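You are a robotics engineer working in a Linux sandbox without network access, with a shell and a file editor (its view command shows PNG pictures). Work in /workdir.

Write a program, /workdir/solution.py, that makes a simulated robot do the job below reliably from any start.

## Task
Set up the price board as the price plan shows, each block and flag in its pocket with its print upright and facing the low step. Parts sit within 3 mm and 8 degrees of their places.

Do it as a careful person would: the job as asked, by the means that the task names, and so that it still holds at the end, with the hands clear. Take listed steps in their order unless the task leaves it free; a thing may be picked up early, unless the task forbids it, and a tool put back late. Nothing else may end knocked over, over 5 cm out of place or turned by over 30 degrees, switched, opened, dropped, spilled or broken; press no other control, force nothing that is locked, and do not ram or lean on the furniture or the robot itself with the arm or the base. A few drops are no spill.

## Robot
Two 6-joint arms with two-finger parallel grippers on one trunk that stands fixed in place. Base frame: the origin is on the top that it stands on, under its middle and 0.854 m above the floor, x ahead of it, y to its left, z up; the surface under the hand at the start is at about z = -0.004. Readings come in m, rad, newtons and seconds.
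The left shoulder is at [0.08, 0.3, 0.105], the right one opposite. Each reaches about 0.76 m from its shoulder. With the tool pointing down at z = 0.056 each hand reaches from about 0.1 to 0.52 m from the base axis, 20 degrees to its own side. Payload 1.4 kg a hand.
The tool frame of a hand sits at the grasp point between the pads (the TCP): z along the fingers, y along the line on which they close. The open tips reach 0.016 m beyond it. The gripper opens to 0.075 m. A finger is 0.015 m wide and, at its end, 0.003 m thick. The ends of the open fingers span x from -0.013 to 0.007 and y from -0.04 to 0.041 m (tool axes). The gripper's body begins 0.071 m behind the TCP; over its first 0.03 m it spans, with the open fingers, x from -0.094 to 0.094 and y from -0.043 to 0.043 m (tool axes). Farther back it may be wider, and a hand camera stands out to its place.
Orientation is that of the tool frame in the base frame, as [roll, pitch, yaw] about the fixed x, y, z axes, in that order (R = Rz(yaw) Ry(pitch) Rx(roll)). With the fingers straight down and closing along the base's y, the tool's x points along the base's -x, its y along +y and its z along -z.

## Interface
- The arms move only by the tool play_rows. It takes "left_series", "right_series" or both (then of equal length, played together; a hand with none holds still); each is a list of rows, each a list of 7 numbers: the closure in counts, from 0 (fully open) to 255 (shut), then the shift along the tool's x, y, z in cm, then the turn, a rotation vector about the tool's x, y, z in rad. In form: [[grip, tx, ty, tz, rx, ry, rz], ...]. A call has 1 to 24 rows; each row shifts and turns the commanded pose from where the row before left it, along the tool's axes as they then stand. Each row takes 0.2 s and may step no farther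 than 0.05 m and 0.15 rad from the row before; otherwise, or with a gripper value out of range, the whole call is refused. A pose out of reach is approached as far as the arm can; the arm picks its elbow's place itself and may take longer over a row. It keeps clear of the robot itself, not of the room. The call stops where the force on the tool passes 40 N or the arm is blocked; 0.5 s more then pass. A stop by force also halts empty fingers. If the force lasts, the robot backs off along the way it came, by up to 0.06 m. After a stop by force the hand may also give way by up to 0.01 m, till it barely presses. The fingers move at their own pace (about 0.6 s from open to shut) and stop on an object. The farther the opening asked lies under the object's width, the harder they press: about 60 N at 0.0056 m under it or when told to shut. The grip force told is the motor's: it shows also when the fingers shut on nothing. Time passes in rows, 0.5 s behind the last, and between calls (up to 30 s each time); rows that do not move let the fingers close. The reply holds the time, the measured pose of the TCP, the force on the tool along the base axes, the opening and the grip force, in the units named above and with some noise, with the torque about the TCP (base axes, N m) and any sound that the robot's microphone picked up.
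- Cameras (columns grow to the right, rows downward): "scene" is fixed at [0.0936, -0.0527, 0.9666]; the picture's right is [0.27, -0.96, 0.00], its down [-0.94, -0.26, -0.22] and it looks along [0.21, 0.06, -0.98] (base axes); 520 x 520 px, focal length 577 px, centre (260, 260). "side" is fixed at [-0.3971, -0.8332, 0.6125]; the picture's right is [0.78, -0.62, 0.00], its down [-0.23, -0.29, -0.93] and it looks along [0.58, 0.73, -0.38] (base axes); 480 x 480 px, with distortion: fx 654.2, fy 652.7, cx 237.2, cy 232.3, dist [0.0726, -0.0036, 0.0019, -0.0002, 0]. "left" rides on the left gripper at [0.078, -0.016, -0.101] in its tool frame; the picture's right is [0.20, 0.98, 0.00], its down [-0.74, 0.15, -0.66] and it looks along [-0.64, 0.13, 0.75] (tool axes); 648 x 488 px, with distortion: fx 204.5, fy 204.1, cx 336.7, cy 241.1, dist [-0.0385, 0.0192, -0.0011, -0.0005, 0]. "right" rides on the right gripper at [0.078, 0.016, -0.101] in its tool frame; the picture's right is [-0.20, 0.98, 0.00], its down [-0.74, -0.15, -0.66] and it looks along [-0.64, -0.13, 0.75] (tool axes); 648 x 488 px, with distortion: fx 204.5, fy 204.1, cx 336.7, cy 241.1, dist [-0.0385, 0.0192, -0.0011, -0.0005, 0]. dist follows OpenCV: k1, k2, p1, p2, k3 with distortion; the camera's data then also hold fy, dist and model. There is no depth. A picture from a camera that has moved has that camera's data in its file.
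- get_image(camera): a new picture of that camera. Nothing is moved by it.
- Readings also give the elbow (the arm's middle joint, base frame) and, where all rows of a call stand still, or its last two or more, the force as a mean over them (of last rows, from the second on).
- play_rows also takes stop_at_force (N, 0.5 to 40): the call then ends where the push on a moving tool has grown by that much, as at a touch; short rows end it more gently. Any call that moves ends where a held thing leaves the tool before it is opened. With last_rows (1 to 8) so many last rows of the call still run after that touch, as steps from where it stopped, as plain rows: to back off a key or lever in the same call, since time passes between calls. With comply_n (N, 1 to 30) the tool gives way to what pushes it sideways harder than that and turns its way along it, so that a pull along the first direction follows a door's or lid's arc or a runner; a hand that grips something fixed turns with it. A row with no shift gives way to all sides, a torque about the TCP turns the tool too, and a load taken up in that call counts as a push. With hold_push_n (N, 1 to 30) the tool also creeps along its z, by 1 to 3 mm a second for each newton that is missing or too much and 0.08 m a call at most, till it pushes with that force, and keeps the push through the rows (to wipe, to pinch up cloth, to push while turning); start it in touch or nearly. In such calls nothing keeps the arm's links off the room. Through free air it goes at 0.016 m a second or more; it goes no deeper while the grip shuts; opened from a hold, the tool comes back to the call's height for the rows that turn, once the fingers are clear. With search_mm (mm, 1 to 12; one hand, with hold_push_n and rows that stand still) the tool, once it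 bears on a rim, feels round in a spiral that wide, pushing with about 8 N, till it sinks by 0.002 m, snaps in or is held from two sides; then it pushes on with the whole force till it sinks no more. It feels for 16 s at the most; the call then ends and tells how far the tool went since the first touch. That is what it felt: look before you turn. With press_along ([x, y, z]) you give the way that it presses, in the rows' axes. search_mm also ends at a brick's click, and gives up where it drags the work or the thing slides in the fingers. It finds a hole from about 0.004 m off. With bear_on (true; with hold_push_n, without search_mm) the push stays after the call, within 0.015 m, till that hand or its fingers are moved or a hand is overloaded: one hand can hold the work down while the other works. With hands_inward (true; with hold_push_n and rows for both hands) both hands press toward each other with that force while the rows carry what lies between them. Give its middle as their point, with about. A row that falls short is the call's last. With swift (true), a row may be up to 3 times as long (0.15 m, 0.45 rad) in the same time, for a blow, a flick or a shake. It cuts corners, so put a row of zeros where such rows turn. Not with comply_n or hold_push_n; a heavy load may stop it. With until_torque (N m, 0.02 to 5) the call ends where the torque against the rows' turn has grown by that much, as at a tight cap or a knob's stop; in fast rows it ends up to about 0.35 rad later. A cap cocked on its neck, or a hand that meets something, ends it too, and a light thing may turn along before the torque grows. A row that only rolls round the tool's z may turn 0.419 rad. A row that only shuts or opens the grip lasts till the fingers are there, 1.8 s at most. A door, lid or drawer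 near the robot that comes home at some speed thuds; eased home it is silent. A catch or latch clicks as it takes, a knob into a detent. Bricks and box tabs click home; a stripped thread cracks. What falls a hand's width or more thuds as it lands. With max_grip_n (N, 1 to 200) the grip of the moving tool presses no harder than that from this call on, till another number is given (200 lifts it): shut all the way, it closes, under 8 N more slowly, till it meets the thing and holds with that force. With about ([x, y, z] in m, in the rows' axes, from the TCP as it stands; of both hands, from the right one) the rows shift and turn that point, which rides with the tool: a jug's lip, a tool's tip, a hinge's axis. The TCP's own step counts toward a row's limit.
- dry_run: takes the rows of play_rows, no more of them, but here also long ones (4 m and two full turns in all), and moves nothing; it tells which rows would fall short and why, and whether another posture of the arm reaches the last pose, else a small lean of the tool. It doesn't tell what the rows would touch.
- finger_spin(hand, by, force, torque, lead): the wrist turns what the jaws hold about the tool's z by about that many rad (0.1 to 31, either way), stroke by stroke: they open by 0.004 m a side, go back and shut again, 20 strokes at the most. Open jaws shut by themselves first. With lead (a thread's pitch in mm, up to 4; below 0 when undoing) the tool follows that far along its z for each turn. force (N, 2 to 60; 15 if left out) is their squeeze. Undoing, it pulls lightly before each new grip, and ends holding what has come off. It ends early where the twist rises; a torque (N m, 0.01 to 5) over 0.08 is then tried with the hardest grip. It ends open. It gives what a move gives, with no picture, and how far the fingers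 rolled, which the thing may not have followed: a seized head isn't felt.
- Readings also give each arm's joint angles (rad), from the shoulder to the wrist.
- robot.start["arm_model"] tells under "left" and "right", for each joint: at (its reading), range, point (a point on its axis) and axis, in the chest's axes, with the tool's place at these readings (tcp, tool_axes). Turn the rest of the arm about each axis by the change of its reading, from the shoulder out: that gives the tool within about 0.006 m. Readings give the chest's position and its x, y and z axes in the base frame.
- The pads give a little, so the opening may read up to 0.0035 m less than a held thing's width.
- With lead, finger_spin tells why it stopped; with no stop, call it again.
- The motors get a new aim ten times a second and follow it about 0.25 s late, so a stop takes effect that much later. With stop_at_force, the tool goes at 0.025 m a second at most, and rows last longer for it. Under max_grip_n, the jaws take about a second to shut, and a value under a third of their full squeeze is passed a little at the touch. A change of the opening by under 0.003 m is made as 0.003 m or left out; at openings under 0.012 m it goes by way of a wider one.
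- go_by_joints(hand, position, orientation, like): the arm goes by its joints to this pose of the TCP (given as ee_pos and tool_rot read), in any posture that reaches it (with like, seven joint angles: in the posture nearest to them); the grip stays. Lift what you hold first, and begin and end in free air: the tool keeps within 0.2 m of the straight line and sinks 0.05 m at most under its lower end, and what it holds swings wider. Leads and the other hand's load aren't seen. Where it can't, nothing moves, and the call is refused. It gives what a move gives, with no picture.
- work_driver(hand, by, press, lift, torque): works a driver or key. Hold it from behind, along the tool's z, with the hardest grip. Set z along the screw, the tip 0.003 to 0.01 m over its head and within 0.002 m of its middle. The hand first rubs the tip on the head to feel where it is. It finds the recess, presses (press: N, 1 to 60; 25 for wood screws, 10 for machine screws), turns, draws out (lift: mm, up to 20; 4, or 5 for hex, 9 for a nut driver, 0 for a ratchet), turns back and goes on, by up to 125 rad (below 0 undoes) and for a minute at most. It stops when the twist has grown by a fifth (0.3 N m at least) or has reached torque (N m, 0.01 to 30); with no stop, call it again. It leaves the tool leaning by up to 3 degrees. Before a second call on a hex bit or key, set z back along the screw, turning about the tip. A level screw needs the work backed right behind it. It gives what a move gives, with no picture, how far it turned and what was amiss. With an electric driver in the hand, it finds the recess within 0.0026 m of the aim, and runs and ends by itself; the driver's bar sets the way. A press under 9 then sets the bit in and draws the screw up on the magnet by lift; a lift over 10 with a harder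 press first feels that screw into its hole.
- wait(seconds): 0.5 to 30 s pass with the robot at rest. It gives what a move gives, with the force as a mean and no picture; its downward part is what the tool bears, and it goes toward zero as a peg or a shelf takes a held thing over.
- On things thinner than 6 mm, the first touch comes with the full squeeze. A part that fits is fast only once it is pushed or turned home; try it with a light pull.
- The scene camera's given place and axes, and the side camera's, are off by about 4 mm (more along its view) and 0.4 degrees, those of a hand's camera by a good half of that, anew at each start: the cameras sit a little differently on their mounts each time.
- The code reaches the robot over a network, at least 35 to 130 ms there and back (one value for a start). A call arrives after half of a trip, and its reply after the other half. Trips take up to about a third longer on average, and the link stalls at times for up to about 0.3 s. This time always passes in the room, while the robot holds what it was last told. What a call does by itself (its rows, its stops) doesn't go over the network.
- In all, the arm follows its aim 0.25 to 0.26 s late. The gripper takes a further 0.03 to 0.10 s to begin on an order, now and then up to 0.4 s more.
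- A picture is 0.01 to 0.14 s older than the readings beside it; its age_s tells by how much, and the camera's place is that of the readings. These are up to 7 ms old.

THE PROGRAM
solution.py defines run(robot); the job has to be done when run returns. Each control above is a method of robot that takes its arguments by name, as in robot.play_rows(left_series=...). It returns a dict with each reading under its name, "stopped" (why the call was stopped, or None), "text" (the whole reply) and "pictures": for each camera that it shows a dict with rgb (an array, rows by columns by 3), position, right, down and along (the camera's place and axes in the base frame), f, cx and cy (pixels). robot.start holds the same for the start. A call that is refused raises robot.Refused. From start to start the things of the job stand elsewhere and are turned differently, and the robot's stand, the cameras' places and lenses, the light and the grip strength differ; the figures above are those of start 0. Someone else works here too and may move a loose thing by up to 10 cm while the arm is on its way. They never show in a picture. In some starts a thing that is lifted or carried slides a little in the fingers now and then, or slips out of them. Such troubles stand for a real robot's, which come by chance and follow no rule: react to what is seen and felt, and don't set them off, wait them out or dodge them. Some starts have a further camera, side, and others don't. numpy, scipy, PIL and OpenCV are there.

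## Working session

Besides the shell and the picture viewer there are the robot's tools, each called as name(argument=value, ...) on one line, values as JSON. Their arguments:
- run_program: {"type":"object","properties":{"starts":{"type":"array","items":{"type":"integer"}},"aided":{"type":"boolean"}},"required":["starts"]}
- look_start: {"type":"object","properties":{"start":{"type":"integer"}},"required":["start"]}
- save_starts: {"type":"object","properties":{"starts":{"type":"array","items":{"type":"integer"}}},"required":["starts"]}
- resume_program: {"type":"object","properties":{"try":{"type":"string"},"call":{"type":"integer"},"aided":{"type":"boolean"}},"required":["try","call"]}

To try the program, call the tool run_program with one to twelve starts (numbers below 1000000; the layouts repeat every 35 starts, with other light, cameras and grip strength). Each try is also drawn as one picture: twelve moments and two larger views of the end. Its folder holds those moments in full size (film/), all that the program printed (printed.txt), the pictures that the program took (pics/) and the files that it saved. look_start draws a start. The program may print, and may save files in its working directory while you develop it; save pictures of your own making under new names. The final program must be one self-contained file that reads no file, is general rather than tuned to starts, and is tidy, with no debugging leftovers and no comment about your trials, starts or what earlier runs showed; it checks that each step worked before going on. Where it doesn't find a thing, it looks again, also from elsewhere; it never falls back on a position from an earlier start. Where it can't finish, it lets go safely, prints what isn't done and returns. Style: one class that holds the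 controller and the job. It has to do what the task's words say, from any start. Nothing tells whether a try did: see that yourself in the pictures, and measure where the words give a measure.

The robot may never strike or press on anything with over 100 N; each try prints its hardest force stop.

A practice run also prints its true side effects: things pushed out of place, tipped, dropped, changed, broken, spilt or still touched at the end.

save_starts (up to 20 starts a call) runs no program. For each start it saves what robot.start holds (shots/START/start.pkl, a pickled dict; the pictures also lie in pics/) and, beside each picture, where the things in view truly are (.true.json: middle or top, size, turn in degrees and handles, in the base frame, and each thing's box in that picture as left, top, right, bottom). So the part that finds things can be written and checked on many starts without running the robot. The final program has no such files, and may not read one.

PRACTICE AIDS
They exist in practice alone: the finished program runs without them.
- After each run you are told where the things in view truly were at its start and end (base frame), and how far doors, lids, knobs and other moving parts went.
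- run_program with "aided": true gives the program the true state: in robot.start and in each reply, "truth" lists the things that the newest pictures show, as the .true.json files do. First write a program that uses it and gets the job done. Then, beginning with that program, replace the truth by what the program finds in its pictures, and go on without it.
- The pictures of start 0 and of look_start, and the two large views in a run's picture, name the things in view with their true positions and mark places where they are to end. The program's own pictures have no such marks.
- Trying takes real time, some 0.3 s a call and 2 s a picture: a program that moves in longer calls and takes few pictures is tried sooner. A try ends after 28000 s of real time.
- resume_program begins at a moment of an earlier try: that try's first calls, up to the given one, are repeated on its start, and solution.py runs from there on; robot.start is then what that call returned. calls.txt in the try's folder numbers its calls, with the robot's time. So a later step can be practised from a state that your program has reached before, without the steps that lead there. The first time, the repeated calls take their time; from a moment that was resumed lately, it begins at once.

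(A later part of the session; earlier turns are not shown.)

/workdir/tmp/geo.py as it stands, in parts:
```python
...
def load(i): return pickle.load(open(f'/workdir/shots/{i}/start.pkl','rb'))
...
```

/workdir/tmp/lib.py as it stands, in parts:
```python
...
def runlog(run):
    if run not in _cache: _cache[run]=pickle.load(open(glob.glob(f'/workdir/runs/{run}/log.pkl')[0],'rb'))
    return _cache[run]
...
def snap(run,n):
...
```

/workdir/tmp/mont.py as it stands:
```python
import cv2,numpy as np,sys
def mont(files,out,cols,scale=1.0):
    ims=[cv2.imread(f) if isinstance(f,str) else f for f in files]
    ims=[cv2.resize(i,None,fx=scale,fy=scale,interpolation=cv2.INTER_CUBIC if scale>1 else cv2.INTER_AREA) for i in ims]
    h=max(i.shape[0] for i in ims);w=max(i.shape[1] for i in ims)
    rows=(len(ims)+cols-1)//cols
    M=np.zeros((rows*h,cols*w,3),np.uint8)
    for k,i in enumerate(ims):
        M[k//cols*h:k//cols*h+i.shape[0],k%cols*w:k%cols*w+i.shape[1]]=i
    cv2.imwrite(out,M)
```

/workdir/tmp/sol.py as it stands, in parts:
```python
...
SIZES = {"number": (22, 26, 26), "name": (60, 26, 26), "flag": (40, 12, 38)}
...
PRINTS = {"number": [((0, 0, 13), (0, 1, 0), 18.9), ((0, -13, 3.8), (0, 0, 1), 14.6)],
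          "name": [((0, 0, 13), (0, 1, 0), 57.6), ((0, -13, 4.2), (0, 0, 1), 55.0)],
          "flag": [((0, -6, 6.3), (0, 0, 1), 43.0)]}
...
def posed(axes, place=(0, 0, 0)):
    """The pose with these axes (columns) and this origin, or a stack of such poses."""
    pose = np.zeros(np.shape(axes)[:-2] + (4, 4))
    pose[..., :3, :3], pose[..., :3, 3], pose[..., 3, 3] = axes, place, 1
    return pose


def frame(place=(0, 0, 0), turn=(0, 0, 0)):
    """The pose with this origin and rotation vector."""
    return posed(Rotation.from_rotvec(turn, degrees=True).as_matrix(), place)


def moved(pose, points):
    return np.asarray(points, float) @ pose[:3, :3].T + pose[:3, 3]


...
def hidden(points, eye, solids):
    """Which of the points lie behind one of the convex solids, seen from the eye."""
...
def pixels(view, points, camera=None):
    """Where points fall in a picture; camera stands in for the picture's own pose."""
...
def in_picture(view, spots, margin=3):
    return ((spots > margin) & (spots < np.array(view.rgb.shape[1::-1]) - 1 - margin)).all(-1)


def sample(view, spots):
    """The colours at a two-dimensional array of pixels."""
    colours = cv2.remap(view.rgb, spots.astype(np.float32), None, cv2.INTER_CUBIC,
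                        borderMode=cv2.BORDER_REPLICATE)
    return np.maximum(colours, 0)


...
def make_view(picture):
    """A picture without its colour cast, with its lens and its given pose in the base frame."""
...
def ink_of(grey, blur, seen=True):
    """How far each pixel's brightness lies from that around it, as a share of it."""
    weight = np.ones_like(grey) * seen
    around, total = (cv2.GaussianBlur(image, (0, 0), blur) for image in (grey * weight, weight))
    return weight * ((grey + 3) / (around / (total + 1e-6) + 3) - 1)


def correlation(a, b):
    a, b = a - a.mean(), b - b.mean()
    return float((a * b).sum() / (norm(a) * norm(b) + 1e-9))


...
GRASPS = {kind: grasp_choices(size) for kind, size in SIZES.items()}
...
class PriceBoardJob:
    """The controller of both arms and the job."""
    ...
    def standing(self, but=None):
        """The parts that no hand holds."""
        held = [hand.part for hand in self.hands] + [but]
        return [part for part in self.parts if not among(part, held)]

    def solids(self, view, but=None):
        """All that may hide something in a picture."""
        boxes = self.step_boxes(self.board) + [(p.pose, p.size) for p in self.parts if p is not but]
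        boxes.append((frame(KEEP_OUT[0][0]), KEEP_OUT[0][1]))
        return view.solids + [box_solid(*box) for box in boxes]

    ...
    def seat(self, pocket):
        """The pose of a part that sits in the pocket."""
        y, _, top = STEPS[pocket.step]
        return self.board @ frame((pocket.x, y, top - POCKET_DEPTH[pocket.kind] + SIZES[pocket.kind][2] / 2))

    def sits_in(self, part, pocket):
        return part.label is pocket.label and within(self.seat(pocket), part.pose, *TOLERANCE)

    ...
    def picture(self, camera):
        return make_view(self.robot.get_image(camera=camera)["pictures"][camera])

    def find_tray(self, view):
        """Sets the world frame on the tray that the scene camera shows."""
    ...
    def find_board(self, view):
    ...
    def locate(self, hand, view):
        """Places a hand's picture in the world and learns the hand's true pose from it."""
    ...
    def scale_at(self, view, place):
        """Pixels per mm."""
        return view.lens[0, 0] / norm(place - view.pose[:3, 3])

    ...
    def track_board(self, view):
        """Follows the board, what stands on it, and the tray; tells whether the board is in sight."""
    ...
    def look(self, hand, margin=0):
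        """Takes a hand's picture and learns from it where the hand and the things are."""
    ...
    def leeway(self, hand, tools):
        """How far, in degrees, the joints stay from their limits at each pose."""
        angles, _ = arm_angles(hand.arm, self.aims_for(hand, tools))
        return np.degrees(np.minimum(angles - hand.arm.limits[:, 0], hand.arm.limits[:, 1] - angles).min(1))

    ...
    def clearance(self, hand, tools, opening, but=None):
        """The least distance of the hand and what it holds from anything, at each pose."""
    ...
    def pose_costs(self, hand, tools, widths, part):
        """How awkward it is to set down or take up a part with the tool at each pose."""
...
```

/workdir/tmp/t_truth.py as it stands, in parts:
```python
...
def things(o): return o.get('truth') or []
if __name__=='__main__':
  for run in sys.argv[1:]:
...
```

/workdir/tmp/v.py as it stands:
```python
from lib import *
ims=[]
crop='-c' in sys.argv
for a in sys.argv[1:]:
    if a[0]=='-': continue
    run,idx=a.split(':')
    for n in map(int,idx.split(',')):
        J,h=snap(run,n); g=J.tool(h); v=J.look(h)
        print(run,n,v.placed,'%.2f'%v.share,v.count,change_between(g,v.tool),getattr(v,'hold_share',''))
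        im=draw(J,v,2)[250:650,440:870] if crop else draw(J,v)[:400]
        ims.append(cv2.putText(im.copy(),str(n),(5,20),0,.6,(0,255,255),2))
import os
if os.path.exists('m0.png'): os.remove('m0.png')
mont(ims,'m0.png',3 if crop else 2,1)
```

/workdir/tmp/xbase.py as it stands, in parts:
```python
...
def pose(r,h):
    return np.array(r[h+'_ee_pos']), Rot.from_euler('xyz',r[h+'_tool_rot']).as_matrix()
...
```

View /workdir/tmp/m0.png

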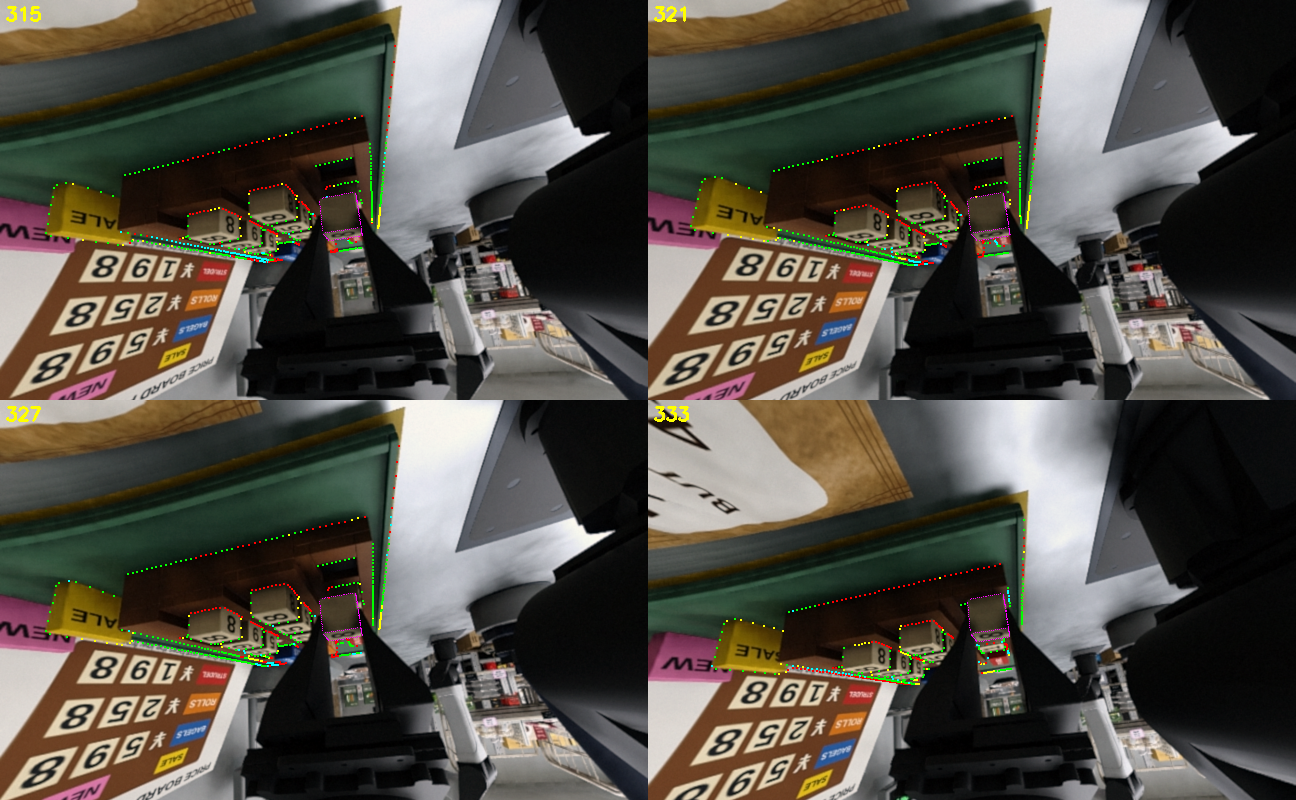

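```bash
cd /workdir/tmp && cat > t_calls.py <<'E'
from lib import *
run=sys.argv[1]; a,b=map(int,sys.argv[2:4]); st,L,S=runlog(run)
for n in range(a,b+1):
    nm,kw,o=L[n-1]
    if nm=='play_rows':
        h=[k for k in kw if 'series' in k][0]; r=np.array(kw[h]); h=h[:-7]
        print(n,len(r),r[0,0],(r[:,1:4].sum(0)*10).round(1),np.degrees(r[:,4:].sum(0)).round(1),'pos',np.array(o[h+'_ee_pos'])*1000,'F',o[h+'_wrist_force'],'q',o[h+'_joint angles'],o['stopped'])
    else: print(n,nm)
E
python3 t_calls.py 010_start33 312 346
```

```text
312 2 255.0 [-0. -0.  0.] [ 0. -0.  0.] pos [513.4  88.1  54.9] F [-0.2, 1.1, 0.3] q [0.646, 0.972, 0.0, 0.768, 0.805, 1.183, -0.693] None
313 2 255.0 [-5.9 -1.8 -9.7] [-0.   0.2  0.2] pos [514.2  86.1  71.2] F [-5.7, -4.1, -1.1] q [0.642, 0.977, 0.0, 0.696, 0.871, 1.183, -0.696] None
314 21 255.0 [ 264.2  297.9 -248.9] [-0.8  2.7  1.1] pos [ 197.1 -264.3   77.2] F [-0.1, 0.1, 4.3] q [-0.222, -0.67, 0.0, 2.491, 1.26, 0.925, -1.648] None
315 get_image
316 4 255.0 [16.9  1.6  0.5] [-0.2  2.8 -0.7] pos [ 195.5 -268.    75.9] F [0.8, -0.5, 8.6] q [-0.264, -0.677, 0.0, 2.499, 1.278, 0.92, -1.703] None
317 1 255.0 [9.  2.6 2.1] [-1.   2.9  0.1] pos [ 195.5 -266.8   74.1] F [-0.2, 0.2, 13.7] q [-0.255, -0.674, 0.0, 2.505, 1.267, 0.918, -1.691] None
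318 1 255.0 [ 0.2  2.7 -0.4] [-0.8  3.  -0.2] pos [ 196.1 -263.2   75.8] F [-0.4, -2.2, 14.1] q [-0.173, -0.695, 0.0, 2.498, 1.241, 0.958, -1.606] None
319 1 255.0 [ 0.   0.4 -0.1] [-0.6  0.4  0.7] pos [ 196.6 -262.8   75.7] F [-0.7, 0.4, 13.0] q [-0.162, -0.682, 0.0, 2.492, 1.239, 0.965, -1.597] None
320 1 255.0 [0. 0. 0.] [0.1 0.1 0.6] pos [ 196.5 -263.4   76. ] F [-0.9, 0.3, 12.6] q [-0.162, -0.688, 0.0, 2.492, 1.236, 0.969, -1.585] None
321 get_image
322 1 255.0 [3.5 1.1 2.6] [-0.8  0.3  0.3] pos [ 196.5 -264.1   75.2] F [-2.2, 0.7, 18.4] q [-0.166, -0.684, 0.0, 2.494, 1.236, 0.969, -1.588] None
323 1 255.0 [ 0.  0. -0.] [-0.8  0.1  0.3] pos [ 198.  -264.2   74.8] F [-1.9, 0.3, 16.3] q [-0.166, -0.656, 0.0, 2.484, 1.236, 0.969, -1.588] None
324 1 255.0 [0. 0. 0.] [ 0.1 -0.1 -0.4] pos [ 198.2 -263.6   74.6] F [-2.2, 0.2, 17.2] q [-0.161, -0.654, 0.0, 2.484, 1.236, 0.969, -1.593] None
325 1 255.0 [0. 0. 0.] [ 0.4 -0.   0.2] pos [ 197.7 -263.6   75. ] F [-1.3, -1.7, 17.7] q [-0.161, -0.67, 0.0, 2.489, 1.234, 0.969, -1.588] None
326 5 255.0 [3.6 0.3 8.9] [-0.2 -0.1  0.2] pos [ 196.2 -263.3   73.3] F [-3.6, -1.4, 24.3] q [-0.164, -0.674, 0.0, 2.498, 1.232, 0.965, -1.585] None
327 get_image
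328 5 255.0 [-12.5  -2.1 -12.5] [ 2.6 -5.2 -1.6] pos [ 196.1 -268.9   75.3] F [0.4, -0.4, 11.1] q [-0.25, -0.684, 0.0, 2.501, 1.267, 0.934, -1.691] None
329 2 255.0 [9.2 5.6 2.1] [-2.1  3.7  0.8] pos [ 196.  -267.7   74.1] F [-2.7, -0.5, 14.1] q [-0.225, -0.681, 0.0, 2.501, 1.257, 0.946, -1.665] None
330 1 255.0 [-0.  0. -0.] [-1.6  2.9  0.6] pos [ 197.  -268.    75.4] F [-1.5, -4.1, 18.8] q [-0.133, -0.67, 0.0, 2.477, 1.236, 1.019, -1.564] None
331 1 255.0 [-0.  0.  0.] [-0.  -0.6  0.4] pos [ 186.1 -277.8   60.3] F [-1.0, 1.6, 5.4] q [-0.143, -0.653, 0.0, 2.517, 1.236, 1.077, -1.576] None
332 1 255.0 [-0.2 -1.6  0. ] [ 2.5 -4.1 -1.2] pos [ 184.4 -281.6   59.7] F [1.3, 0.7, 4.2] q [-0.271, -0.663, 0.0, 2.534, 1.276, 1.014, -1.726] None
333 get_image
334 1 255.0 [-2.7 -4.5  0.4] [ 1.8 -0.1 -0.4] pos [ 186.  -278.9   60. ] F [-1.1, -0.7, 4.3] q [-0.244, -0.684, 0.0, 2.541, 1.253, 1.012, -1.677] None
335 1 255.0 [-0.  -3.4 -0.8] [ 0.8 -0.3 -0.8] pos [ 188.6 -280.5   60.2] F [1.7, -2.3, 1.8] q [-0.255, -0.686, 0.0, 2.543, 1.246, 1.011, -1.7] None
336 1 255.0 [-1.1 -0.6 -0.2] [ 0.1 -0.3  0.1] pos [ 189.5 -281.    60.3] F [0.6, -0.4, 3.0] q [-0.257, -0.686, 0.0, 2.543, 1.243, 1.011, -1.696] None
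337 1 255.0 [-1.4  0.4 -0. ] [-0.2 -0.3 -0.1] pos [ 191.1 -281.1   60.3] F [-1.6, 0.9, 1.7] q [-0.262, -0.682, 0.0, 2.541, 1.239, 1.005, -1.71] None
338 5 255.0 [ 5.3  3.2 11.2] [-0.2 -0.1  0.5] pos [ 190.1 -279.9   58.8] F [-1.2, -4.7, 16.5] q [-0.251, -0.695, 0.0, 2.552, 1.229, 1.007, -1.672] None
339 get_image
340 5 255.0 [-11.8  -2.7 -13.9] [-0.6 -0.2  0. ] pos [ 189.8 -277.6   63.7] F [0.3, -0.4, 1.1] q [-0.222, -0.688, 0.0, 2.529, 1.244, 1.014, -1.658] None
341 1 255.0 [-0.4 -1.1  1.3] [-0.  -0.3 -0.1] pos [ 191.9 -276.8   62.9] F [-0.3, 0.7, -0.3] q [-0.225, -0.677, 0.0, 2.529, 1.237, 1.005, -1.669] None
342 get_image
343 21 255.0 [ 8.3  1.2 14. ] [ 0.5 -0.   0.1] pos [ 193.  -274.8   52.3] F [-0.1, -1.3, 6.9] q [-0.213, -0.682, 0.0, 2.574, 1.178, 1.002, -1.641] None
344 get_image
345 2 140.0 [-0.  0. -0.] [ 0.  0. -0.] pos [ 191.6 -274.7   50.1] F [-1.0, -0.6, 5.9] q [-0.216, -0.681, 0.0, 2.583, 1.176, 0.998, -1.646] None
346 5 140.0 [-22.   -1.4 -35. ] [-0.6 -0.3  0.4] pos [ 189.2 -274.9   88. ] F [-0.9, 0.0, -1.1] q [-0.223, -0.677, 0.0, 2.431, 1.346, 0.998, -1.66] None
```

```bash
cd /workdir/tmp && python3 v.py 010_start33:347,387,402,405 && python3 t_truth.py 010_start33 010_start16 010_start19 010_start7
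```

```text
010_start33 347 True 0.69 552 [-0.26 -1.74 -1.93 -0.35 -0.01  0.17] 
010_start33 387 True 0.64 638 [ 1.27 -0.73 -1.33  0.31 -0.28 -0.01] 
010_start33 402 True 0.74 601 [-0.81  0.51 -0.26  0.01  0.14 -0.05] 
010_start33 405 True 0.61 625 [ 1.4  -0.11 -1.98  1.67  0.62  0.65] 
010_start33 333 9 (50, 0) [ 3. -2.  3.] tilt 52
```

View /workdir/tmp/m0.png

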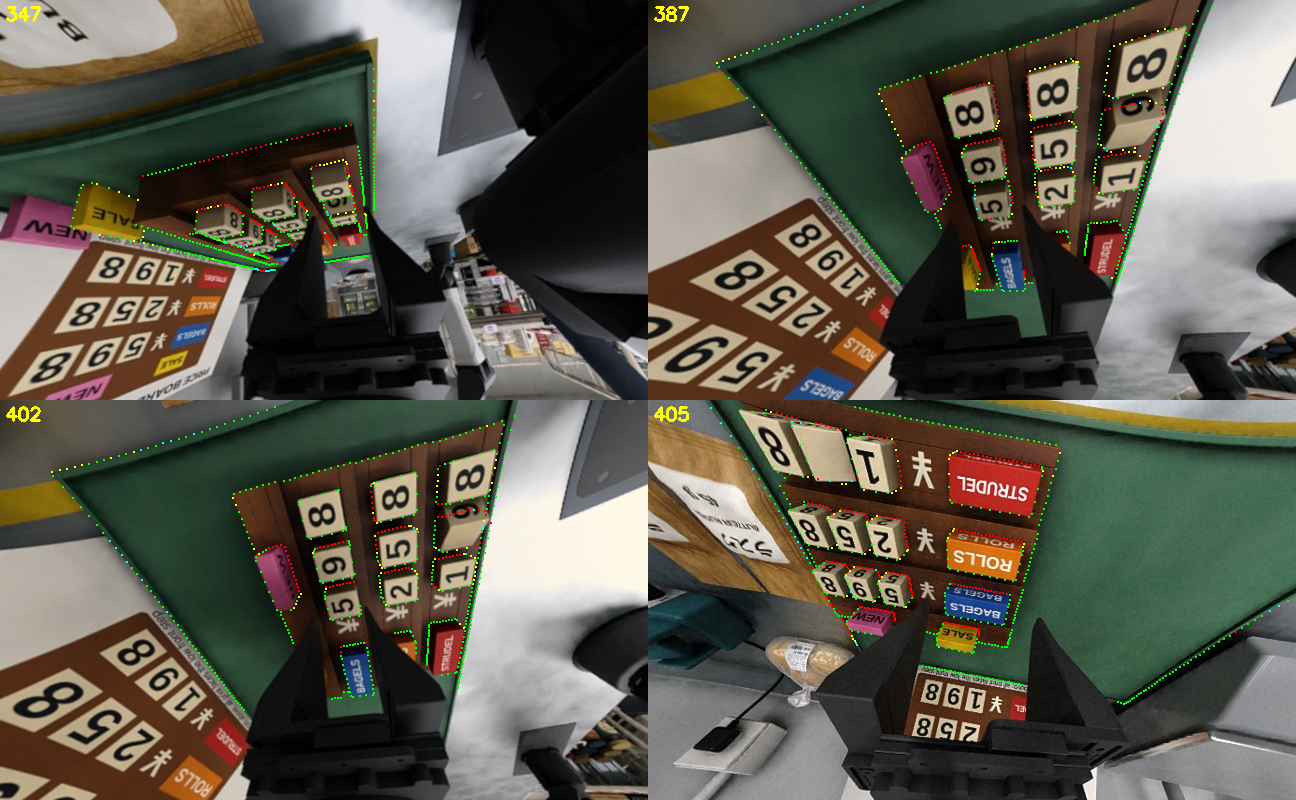

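```bash
cd /workdir/tmp && nproc && cat > t_conf.py <<'E'
from lib import *
from multiprocessing import Pool
def faces(J,view,part,pose,solids,slack=4):
    out=[];eye=view.pose[:3,3];label=part.label
    for fi,(middle, up, width) in enumerate(PRINTS[part.kind]):
        face = pose @ posed(np.array([(1, 0, 0), up, np.cross((1, 0, 0), up)]).T, middle)
        facing = face[:3, 2] @ (eye - face[:3, 3]) / norm(eye - face[:3, 3])
        if facing < 0.2: continue
        wide = min(width, part.size[0] - 3) / 2
        high = min(part.size @ up / 2 - np.dot(middle, up) - 1.5, 11 if part.kind == "number" else 7)
        y, x = np.mgrid[high:-high - 0.1:-1.0, -wide:wide + 0.1:1.0]
        points = moved(face, np.stack([x, y, 0 * x], -1)); spots = pixels(view, points)
        seen = in_picture(view, spots) & ~hidden(points, eye, solids)
        if seen.mean() < 0.5: continue
        ink = cv2.GaussianBlur(ink_of(sample(view, spots).mean(2), 4 * width / part.size[0], seen), (0, 0), 0.6)[seen]
        scale = J.scale_at(view, face[:3, 3]); rows, columns = label.ink.shape; res=[]
        for dx, dy in itertools.product(np.arange(-slack,slack+1)*0.7, repeat=2):
            at = np.stack([x + dx, dy - y], -1) * 2 * part.size[0] / width + (columns / 2, rows / 2)
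            wanted = cv2.remap(label.ink, np.float32(at - 0.5), None, cv2.INTER_LINEAR)
            res.append((correlation(ink, wanted[seen]),dx,dy))
        out.append((['number','name','flag'].index(part.kind),fi,facing,seen.mean(),scale,ink.std(),*max(res),max(r[0] for r in res if max(abs(r[1]),abs(r[2]))<2.2),max(r[0] for r in res if max(abs(r[1]),abs(r[2]))<1.5)))
    return out
def one(run):
    st,L,S=runlog(run); R=[]
    for n in sorted(S)[::2]+[max(S)]:
        J,h=snap(run,n); seated=[(p,k) for p in J.standing() for k in J.pockets if J.sits_in(p,k)]
        if not seated: continue
        v=J.picture(h.name)
        if not J.locate(h,v): continue
        J.track_board(v)
        for p,k in seated:
            bad=run.endswith('33') and n>=333 and (k.x,k.step)==(50,0)
            R+=[(int(run.split('start')[1]),n,bad,*f) for f in faces(J,v,p,J.seat(k),J.solids(v,but=p))]
    return R
if __name__=='__main__':
    with Pool(4) as P: R=sum(P.map(one,['010_start33','010_start16','010_start19','010_start7','009_start2','009_start22','009_start4']),[])
    np.save('conf.npy',np.array(R,float))
E
time python3 t_conf.py && python3 - <<'E'
import numpy as np
np.set_printoptions(precision=2,suppress=True,linewidth=200)
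R=np.load('/workdir/tmp/conf.npy')
run,n,bad,kind,fi,facing,seen,scale,std,c,dx,dy,c3,c2=R.T
print(R[bad>0])
for k in range(3):
  for f in range(2):
    for lo,hi in((0,.4),(.4,.6),(.6,.9),(.9,3)):
      m=(bad==0)&(kind==k)&(fi==f)&(scale*facing>=lo)&(scale*facing<hi)
      if m.sum(): print(k,f,(lo,hi),m.sum(),'c3',np.percentile(c3[m],[0,2,10,50]),'c2',np.percentile(c2[m],[0,2,10,50]),'std',np.percentile(std[m],[2,50]),'dx',np.percentile(dx[m],[2,50,98]),'dy',np.percentile(dy[m],[2,50,98]))
E
```

```text
2
[[ 33.   333.     1.     0.     0.     0.29   0.65   1.09   0.09   0.33  -1.4    2.8    0.23   0.14]
 [ 33.   347.     1.     0.     0.     0.42   1.     1.07   0.21   0.19  -2.8    2.8    0.09  -0.02]
 [ 33.   377.     1.     0.     0.     0.72   1.     0.96   0.22   0.07  -2.8    2.8    0.02  -0.05]
 [ 33.   383.     1.     0.     0.     0.76   1.     0.91   0.2    0.1   -2.8    2.8    0.01  -0.08]
 [ 33.   394.     1.     0.     0.     0.83   1.     1.18   0.17   0.02  -2.8    2.8   -0.06  -0.11]
 [ 33.   399.     1.     0.     0.     0.82   1.     1.28   0.16   0.03  -2.8    2.8   -0.08  -0.1 ]
 [ 33.   405.     1.     0.     0.     0.77   1.     0.95   0.02   0.07   2.8    1.4    0.03   0.03]
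 [ 33.   405.     1.     0.     0.     0.77   1.     0.95   0.02   0.07   2.8    1.4    0.03   0.03]]
0 0 (0, 0.4) 68 c3 [0.09 0.21 0.61 0.85] c2 [0.06 0.16 0.6  0.84] std [0.13 0.24] dx [-2.56 -0.7   0.7 ] dy [-2.32  0.    1.4 ]
0 0 (0.4, 0.6) 91 c3 [0.81 0.83 0.86 0.9 ] c2 [0.81 0.83 0.86 0.9 ] std [0.18 0.26] dx [-1.4  0.   0.7] dy [-1.4  0.   1.4]
0 0 (0.6, 0.9) 330 c3 [0.83 0.87 0.89 0.92] c2 [0.83 0.87 0.89 0.92] std [0.22 0.29] dx [-1.4  0.   1.4] dy [-1.4  0.   1.4]
0 0 (0.9, 3) 428 c3 [0.81 0.89 0.9  0.93] c2 [0.81 0.89 0.9  0.93] std [0.26 0.34] dx [-1.4  0.   0.7] dy [-1.4  0.   0.7]
0 1 (0, 0.4) 65 c3 [0.45 0.47 0.54 0.68] c2 [0.42 0.42 0.48 0.63] std [0.13 0.21] dx [-2.1  0.   2.1] dy [-1.4  0.7  2.8]
0 1 (0.4, 0.6) 108 c3 [0.53 0.6  0.67 0.79] c2 [0.44 0.53 0.62 0.78] std [0.17 0.27] dx [-1.4  0.   2. ] dy [-1.3  0.7  2.8]
0 1 (0.6, 0.9) 90 c3 [0.76 0.76 0.82 0.86] c2 [0.76 0.76 0.81 0.86] std [0.21 0.32] dx [-1.4  0.   1.4] dy [-2.1  0.7  1.4]
0 1 (0.9, 3) 10 c3 [0.84 0.84 0.85 0.9 ] c2 [0.84 0.84 0.85 0.9 ] std [0.23 0.34] dx [-0.7   0.7   1.27] dy [0.  0.7 1.4]
1 0 (0, 0.4) 24 c3 [0.57 0.63 0.74 0.8 ] c2 [0.57 0.63 0.74 0.8 ] std [0.11 0.17] dx [-1.4  0.7  1.4] dy [-0.7  0.   1.4]
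1 0 (0.4, 0.6) 88 c3 [0.66 0.7  0.8  0.87] c2 [0.66 0.7  0.79 0.87] std [0.13 0.21] dx [-1.4  0.7  2.1] dy [-0.88  0.    0.7 ]
1 0 (0.6, 0.9) 165 c3 [0.26 0.79 0.86 0.91] c2 [0.14 0.75 0.85 0.9 ] std [0.16 0.23] dx [-0.7  0.   1.4] dy [-1.4  0.   0.7]
1 0 (0.9, 3) 159 c3 [0.79 0.82 0.86 0.9 ] c2 [0.79 0.81 0.85 0.9 ] std [0.19 0.26] dx [-0.7  0.   1.4] dy [-0.7  0.   0.7]
1 1 (0, 0.4) 29 c3 [-0.1   0.15  0.59  0.76] c2 [-0.15  0.13  0.59  0.76] std [0.14 0.24] dx [-2.02  0.    2.1 ] dy [-1.71  0.    2.41]
1 1 (0.4, 0.6) 72 c3 [0.6  0.66 0.75 0.82] c2 [0.6  0.66 0.75 0.81] std [0.16 0.28] dx [-1.4   0.    1.81] dy [-0.7  0.   2.1]
1 1 (0.6, 0.9) 46 c3 [0.72 0.73 0.78 0.85] c2 [0.72 0.73 0.77 0.85] std [0.23 0.31] dx [-0.7   0.    1.47] dy [-0.7  0.7  1.4]
1 1 (0.9, 3) 7 c3 [0.76 0.77 0.78 0.83] c2 [0.76 0.77 0.78 0.83] std [0.28 0.36] dx [-0.7  0.7  0.7] dy [0.   0.7  1.32]
2 0 (0, 0.4) 9 c3 [0.66 0.67 0.73 0.84] c2 [0.6  0.61 0.65 0.84] std [0.15 0.2 ] dx [-2.46  0.    1.4 ] dy [-1.4  0.7  1.4]
2 0 (0.4, 0.6) 5 c3 [0.76 0.77 0.79 0.88] c2 [0.76 0.77 0.79 0.88] std [0.22 0.25] dx [-0.7  0.   0. ] dy [0.7  0.7  1.34]
2 0 (0.6, 0.9) 28 c3 [0.79 0.79 0.81 0.88] c2 [0.79 0.79 0.81 0.88] std [0.19 0.27] dx [-2.1  0.   0.7] dy [0.  0.7 1.4]
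real	0m38.418s
user	1m13.134s
sys	0m0.935s
```

```bash
cd /workdir/tmp && awk '$1>=330 && $1<=430' ../runs/010_start7/notes.txt | cut -c1-170 | head -60
```

```text
330 PICK 2 [121.8 -82.   31. ] cert 0.90 right v 0 to [124.7 -82.9  31. ] t=476
332 look r [125. -82.  81.] 1 0.73 568 inn [ 1.3 -0.   0.2  0.1 -0.  -0. ] brd 1 [-0.  0. -0.]
332 picked False w 33.9 
335 PICK 8 [-215.8  105.3   13. ] cert 0.85 left v 0 to [ -60. -105.   13.] t=484
338 look l [-211.  100.   61.] 1 0.97 65 inn [ 3.2 -7.5 -2.  -0.9 -0.7  0. ] brd 0 [0. 0. 0.]
338 forget 8 [-215.8  105.3   13. ]
338 picked False w 48.0 
338 SEARCH 
338 OVERVIEW 
341 NEW 8 [-216.6  106.7   13.    -0.    -0.     1. ] share 1.00 cert 0.06
343 PICK 8 [-216.6  106.7   13. ] cert 0.06 left v 0 to [ -60. -105.   13.] t=498
346 look l [-213.  115.   59.] 1 0.89 75 inn [ 1.5  1.2 -2.8 -0.3 -0.2 -0.3] brd 0 [0. 0. 0.]
346 forget 8 [-216.6  106.7   13. ]
346 picked False w 48.0 
346 SEARCH 
346 OVERVIEW 
349 NEW 8 [-216.6  106.7   13.    -0.     0.     1. ] share 1.00 cert 0.05
351 PICK 8 [-216.6  106.7   13. ] cert 0.05 left v 0 to [ -60. -105.   13.] t=513
354 look l [-212.  118.   60.] 1 0.91 78 inn [ 1.5 -0.1 -0.8 -0.1  0.1 -0.2] brd 0 [0. 0. 0.]
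354 forget 8 [-216.6  106.7   13. ]
354 picked False w 48.0 
354 SEARCH 
354 OVERVIEW 
357 NEW 8 [-216.6  106.7   13.    -0.     0.     1. ] share 1.00 cert 0.06
359 PICK 8 [-216.6  106.7   13. ] cert 0.06 left v 0 to [ -60. -105.   13.] t=527
362 look l [-214.  117.   61.] 1 0.92 78 inn [-2.   0.6 -0.3 -0.   0.   0.2] brd 0 [0. 0. 0.]
362 forget 8 [-216.6  106.7   13. ]
362 picked False w 48.0 
362 SEARCH 
362 OVERVIEW 
365 NEW 8 [-216.6  106.7   13.    -0.     0.     1. ] share 1.00 cert 0.05
367 PICK 8 [-216.6  106.7   13. ] cert 0.05 left v 0 to [ -60. -105.   13.] t=542
370 look l [-213.  113.   62.] 1 0.95 77 inn [ 2.3  0.1  0.8  0.2 -0.1 -0.1] brd 0 [0. 0. 0.]
370 forget 8 [-216.6  106.7   13. ]
370 picked False w 48.0 
370 SEARCH 
370 OVERVIEW 
373 NEW 8 [-216.6  106.7   13.    -0.     0.     0.9] share 1.00 cert 0.05
375 PICK s [196.5  65.1  19. ] cert 0.88 right v 0 to [56.6  5.1 49. ] t=557
378 look r [197.  67.  73.] 1 0.73 408 inn [ 2.   0.3  0.2  0.1 -0.1 -0. ] brd 1 [ 0.  -0.1  0.1]
382 picked True w 11.1 [ 0.9 -0.  18.3]
385 look r [57.  6. 90.] 1 0.74 396 inn [ 1.2 -0.3 -0.4 -0.1 -0.3  0. ] hold 0.90 [-1.   0.1  0.4  0.  -0.5  0.1] brd 1 [ 0.1 -0.   0. ]
387 look r [57.  6. 85.] 1 0.78 384 inn [-0.1  0.7  0.6 -0.2  0.2 -0.1] hold 0.82 [-0.2 -0.   0.4  0.   0.1 -0. ] brd 1 [-0.  -0.1 -0.1]
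391 look r [56.  5. 68.] 1 0.76 360 inn [ 0.5 -0.5  0.4  0.3  0.1 -0.1] hold 0.71 [ 0.2  0.2 -0.1  0.   0.1 -0. ] brd 1 [-0.   0.  -0.1]
391 miss [-0.7 -0.5 -0.4  0.8  0.3 -0.1]
394 look r [ 57.   4. 102.] 1 0.76 439 inn [-0.5  0.  -0.7 -0.1  0.1  0.1] brd 1 [-0.  -0.1  0. ]
394 SEATED True [-0.   0.2 -0.  -0.  -0.  -0.4]
396 PICK n [196.9 125.   19. ] cert 0.82 right v 0 to [156.7   4.9  49. ] t=582
398 look r [198. 126.  75.] 1 0.65 328 inn [ 0.4 -0.1  0.6  0.2  0.1 -0. ] brd 1 [ 0.  0. -0.]
401 picked True w 11.1 [ 0.4 -0.  18. ]
404 look r [156.   5.  90.] 1 0.64 570 inn [ 0.2 -0.6 -0.5 -0.1  0.1  0.1] hold 0.92 [-0.2  0.   0.4  0.  -0.3  0.1] brd 1 [-0.2 -0.3  0.2]
406 look r [156.   5.  85.] 1 0.66 556 inn [-0.1 -0.2  0.2  0.1  0.   0. ] hold 0.92 [-0.1 -0.1  0.3  0.   0.   0. ] brd 1 [-0.1 -0.1  0.1]
409 look r [156.   5.  67.] 1 0.69 492 inn [-0.3 -0.1  0.3  0.2  0.1  0.1] hold 0.82 [-0.4  0.1 -0.5 -0.  -1.3  0. ] brd 1 [-0.1 -0.1  0.1]
409 miss [-0.4  0.5 -0.7  0.6  1.4 -0.2]
412 look r [156.   3. 105.] 1 0.70 644 inn [-1.3 -1.2  0.5  0.3  0.   0.3] brd 1 [-0.1  0.   0.1]
412 SEATED True [ 0.9  0.1 -0.   0.  -0.  -0.4]
415 PICK 8 [-216.6  106.7   13. ] cert 0.05 left v 0 to [ -60. -105.   13.] t=609
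418 look l [-213.  119.   64.] 1 0.90 82 inn [-1.8  0.6 -0.6 -0.1 -0.2 -0. ] brd 0 [0. 0. 0.]
418 forget 8 [-216.6  106.7   13. ]
418 picked False w 48.0 
```

```bash
cd /workdir/tmp && python3 v.py 010_start7:338,346 && python3 - <<'E'
from lib import *
im=cv2.imread('m0.png')
a=cv2.imread('/workdir/start0/pics/000_side.png'); b=cv2.imread('/workdir/start0/pics/000_scene.png')
row=np.zeros((520,im.shape[1],3),np.uint8); row[:a.shape[0],:a.shape[1]]=a; row[:b.shape[0],600:600+b.shape[1]]=b
cv2.imwrite('m0.png',np.vstack([im,row]))
E
```

```text
010_start7 338 True 0.97 65 [ 3.22 -7.53 -2.   -0.88 -0.66  0.02] 
010_start7 346 True 0.89 75 [ 1.46  1.2  -2.83 -0.3  -0.25 -0.28] 
```

View /workdir/tmp/m0.png

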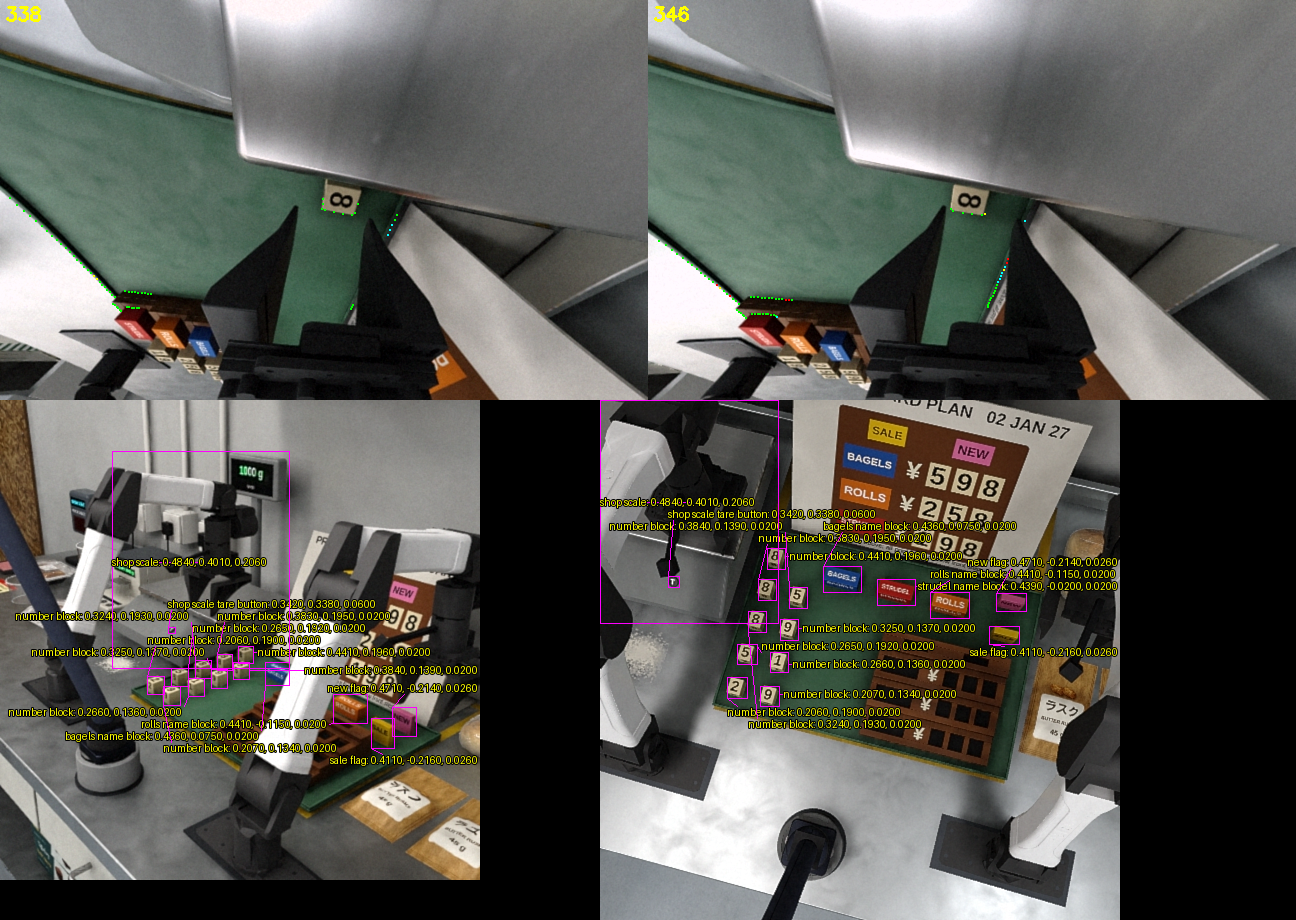

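```bash
cd /workdir/tmp && cat t_scale.py | head -40; cat t_planner.py; python3 - <<'E'
from lib import *
import json
for s in range(35):
    T=json.load(open(glob.glob(f'/workdir/shots/{s}/pics/*scene*.true.json')[0]))
    T=T['things'] if isinstance(T,dict) else T
    b=[t for t in T if t['name'].startswith('bagels')]; sc=[t for t in T if t['name']=='shop scale']; tb=[t for t in T if 'tare' in t['name']]
    if not b or not sc: continue
    b=b[0];sc=sc[0]
    W=inv(frame(np.array(b['centre'])*1000,(0,0,b['yaw']))@frame((-102,116,0))@frame((2*102,-2*116,-13)))
    print(s,{k:(moved(W,np.array(v)*1000).round() if k in('centre','top') else v) for k,v in sc.items() if k not in('name','box')},round(b['yaw']))
E
```

```text
from lib import *
ims=[]
n=0
for i in range(35):
    st=geo.load(i)
    if 'side' not in st['pictures']: continue
    J=PriceBoardJob(Record(start=st)); v=make_view(st['pictures']['scene']); J.find_tray(v)
    s=make_view(st['pictures']['side']); s.pose=J.base@s.given
    c=pixels(s,np.array([-300,50,60.]))
    if not in_picture(s,c,60): continue
    im=np.clip(s.rgb,0,255).astype(np.uint8)[...,::-1]
    k=3
    im=cv2.resize(im,None,fx=k,fy=k,interpolation=cv2.INTER_CUBIC)
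    for z,col in ((-6,(0,255,0)),(100,(0,0,255))):
        q=pixels(s,np.array([(-261,-21,z),(-261,339,z),(-581,339,z),(-581,-21,z)],float))
        cv2.polylines(im,[((q+.5)*k).astype(np.int32)],True,col,1)
    x,y=(c*k).astype(int)
    ims.append(im[max(y-200,0):y+160,max(x-230,0):x+230]); print(i,st['left_ee_pos'],st['right_ee_pos'],J.base[2,3].round(1))
    if len(ims)==9: break
mont(ims,'m0.png',3,1)
from lib import *
for i in map(int,sys.argv[1:]):
    st=geo.load(i); J=PriceBoardJob(Record(start=st)); v=make_view(st['pictures']['scene'])
    J.find_tray(v),J.find_board(v)
    if not J.read_plan(v):
        J0=PriceBoardJob(Record(start=geo.load(0))); v0=make_view(geo.load(0)['pictures']['scene']); J0.find_tray(v0); J0.read_plan(v0); J.labels,J.pockets=J0.labels,J0.pockets
    lab={n:p.label for p,n in zip(J.pockets,'BRS521959888sn')}
    for n,u,w in [('B',0,0),('S',95,0),('R',190,0),('s',290,-32),('n',290,28),('8',-121,8),('8',-121,-50),('8',-121,-109),('5',-121,-168),('2',-121,-227),('5',-65,-50),('9',-65,-109),('1',-65,-168),('9',-65,-227)]:
        kind=KINDS[lab[n].colour]; size=np.array(SIZES[kind],float)
        J.parts.append(Record(n=n,kind=kind,colour=lab[n].colour,size=size,label=lab[n],pose=J.board@frame((u-200,w+164,size[2]/2))))
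    t0=time.time(); s=''
    for pk in J.pockets:
        part=[p for p in J.parts if p.label is pk.label and not any(J.sits_in(p,q) for q in J.pockets)][-1]
        s+=' '+part.n+':'
        for k in range(4):
            leg=J.plan_leg(part,[J.seat(pk)])
            if leg is None: s+='NONE'; break
            g=leg.grasp; s+='%s%s%d%s'%(leg.hand.name[0].upper(),'uvw'[np.abs(g[:3,1]).argmax()],round(np.degrees(np.arccos(-g[2,2]))),'' if norm(g[:3,3])<13 else "'")+('(%.1f)'%leg.cost if k==0 else '')
            part.pose=leg.end
            if leg.last: break
        part.pose=J.seat(pk)
    print(i,s,'%.1fs'%(time.time()-t0))
0 {'centre': array([-427.,  170.,  199.]), 'size': [0.32, 0.36, 0.42], 'yaw': -89.0, 'tilt': 0, 'foot_top_z': [-0.004, 0.416]} -89
8 {'centre': array([-426.,  174.,  199.]), 'size': [0.32, 0.36, 0.42], 'yaw': -89.0, 'tilt': 0, 'foot_top_z': [-0.003, 0.417]} -89
```

```bash
cd /workdir && grep -h "PICK" runs/009*/notes.txt runs/010*/notes.txt | awk '{print $0}' | grep -E "\[-2[0-9][0-9]\.[0-9 ] +(10|11)[0-9]" | cut -c1-140
```

```text
364 PICK 8 [-215.9  107.4   13. ] cert 1.01 left v 5 to [ -70. -105.   13.] t=485
410 PICK 8 [-216.2  107.4   13. ] cert 0.67 left v 5 to [ -70. -105.   13.] t=548
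385 PICK 8 [-217.2  108.2   13. ] cert 0.79 left v 5 to [ -70. -105.   13.] t=528
291 PICK 8 [-214.   105.9   13. ] cert 0.85 right v 40 to [ 189.3 -130.1   23. ] t=397
333 PICK 8 [-217.   105.5   13. ] cert 0.63 left v 5 to [ -70. -105.   13.] t=473
306 PICK 8 [-214.8  106.6   13. ] cert 0.80 right v 35 to [ 188.2 -129.7   23. ] t=399
335 PICK 8 [-215.8  105.3   13. ] cert 0.85 left v 0 to [ -60. -105.   13.] t=484
343 PICK 8 [-216.6  106.7   13. ] cert 0.06 left v 0 to [ -60. -105.   13.] t=498
351 PICK 8 [-216.6  106.7   13. ] cert 0.05 left v 0 to [ -60. -105.   13.] t=513
359 PICK 8 [-216.6  106.7   13. ] cert 0.06 left v 0 to [ -60. -105.   13.] t=527
367 PICK 8 [-216.6  106.7   13. ] cert 0.05 left v 0 to [ -60. -105.   13.] t=542
415 PICK 8 [-216.6  106.7   13. ] cert 0.05 left v 0 to [ -60. -105.   13.] t=609
423 PICK 8 [-216.6  106.7   13. ] cert 0.05 left v 5 to [ -60. -105.   13.] t=623
```

```bash
cd /workdir/tmp && cat > t_eight.py <<'E'
from lib import *
def setup(i):
    st=geo.load(i); J=PriceBoardJob(Record(start=st)); v=make_view(st['pictures']['scene'])
    J.find_tray(v),J.find_board(v); return J
if __name__=='__main__':
  for i in map(int,sys.argv[1:]):
    J=setup(i); size=np.array(SIZES['number'],float)
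    p=Record(kind='number',size=size,pose=J.board@frame((-321,172,13))); J.parts=[p]; g=GRASPS['number']; s=''
    for h in J.hands:
        T=p.pose@g.tools; c=J.pose_costs(h,T,g.widths,p)
        d=np.round(np.degrees(np.arctan2(T[:,1,1],T[:,0,1]))/90).astype(int)%4
        for k in range(4):
            cc=np.where(d==k,c,np.inf); j=cc.argmin()
            if np.isfinite(cc[j]):
                cam=T[j,:2,0]; name=('+' if cam[np.abs(cam).argmax()]>0 else '-')+'xy'[np.abs(cam).argmax()]
                s+=' | %s cam%s tilt%+d c%.1f room%.0f lee%.0f'%(h.name[0],name,np.degrees(np.arcsin(T[j,2,0])),cc[j],J.clearance(h,T[j:j+1],g.widths[j]+7,p)[0],J.leeway(h,T[j:j+1])[0])
    print(i,p.pose[:2,3].round(),s)
E
python3 t_eight.py 0 1 2 3 4 5 6 7 8 9 10 11 12 13 16 19 33; python3 - <<'E'
from lib import *
# pan corner by triangulation
def ray(v,px):
    f=cv2.undistortPoints(np.array([[px]],float),v.lens,v.dist)[0,0]; r=v.pose[:3,:3]@np.r_[f,1]; return v.pose[:3,3],r/norm(r)
for n,px in((338,(241,160)),(346,(201,161))):
    J,h=snap('010_start7',n); v=J.look(h); o,r=ray(v,px); print(o,[ (o+r*(z-o[2])/r[2]).round() for z in (85,95,105)])
print(J.hands[0].arm.limits)
E
```

```text
0 [-215.  106.]  | l cam-x tilt+9 c0.6 room13 lee20 | l cam+x tilt-19 c2.9 room2 lee7 | r cam+x tilt-44 c10.2 room10 lee14
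1 [-216.  105.]  | l cam-x tilt+0 c0.7 room14 lee14
2 [-216.  104.]  | l cam-x tilt+10 c0.6 room13 lee24 | l cam+x tilt-25 c2.9 room8 lee10
3 [-215.  106.]  | l cam-x tilt+10 c0.5 room13 lee27 | l cam+x tilt-20 c2.9 room1 lee14
4 [-216.  106.]  | l cam-x tilt+9 c0.5 room13 lee20 | l cam+x tilt-24 c2.7 room8 lee9
5 [-216.  107.]  | l cam-x tilt+9 c0.5 room13 lee22 | l cam+x tilt-24 c2.6 room9 lee8
6 [-216.  106.]  | l cam-x tilt+10 c0.5 room13 lee21 | l cam+x tilt-25 c3.0 room8 lee6
7 [-214.  106.]  | r cam+x tilt-49 c12.6 room7 lee21
8 [-214.  107.]  | l cam-x tilt+9 c0.6 room13 lee17 | l cam+x tilt-19 c2.6 room2 lee9 | r cam+x tilt-49 c13.0 room7 lee17
9 [-215.  105.]  | l cam-x tilt+10 c0.5 room13 lee19 | l cam+x tilt-20 c2.6 room2 lee10 | r cam+x tilt-50 c13.2 room7 lee19
10 [-216.  106.]  | l cam-x tilt+9 c0.6 room13 lee22 | l cam+x tilt-24 c3.1 room8 lee6
11 [-216.  107.]  | r cam+x tilt-49 c12.6 room7 lee20
12 [-215.  106.]  | l cam-x tilt+9 c0.5 room13 lee24 | l cam+x tilt-19 c2.4 room2 lee10
13 [-214.  107.]  | l cam-x tilt+9 c0.5 room13 lee18 | l cam+x tilt-19 c2.3 room3 lee8
16 [-214.  106.]  | r cam+x tilt-39 c7.4 room12 lee23
19 [-215.  105.]  | l cam-x tilt+5 c0.5 room13 lee20 | l cam+x tilt-25 c2.5 room9 lee6
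33 [-214.  107.]  | r cam+x tilt-39 c7.5 room12 lee19
[-293.1    86.12  161.8 ] [array([-258.,   57.,   85.]), array([-263.,   61.,   95.]), array([-267.,   64.,  105.])]
[-295.54   97.07  159.02] [array([-259.,   58.,   85.]), array([-264.,   63.,   95.]), array([-269.,   68.,  105.])]
[[-2.58  3.02]
 [-1.54  2.06]
 [ 0.49  3.05]
 [-1.54  1.54]
 [ 0.03  3.11]
 [-2.06  2.06]]
```

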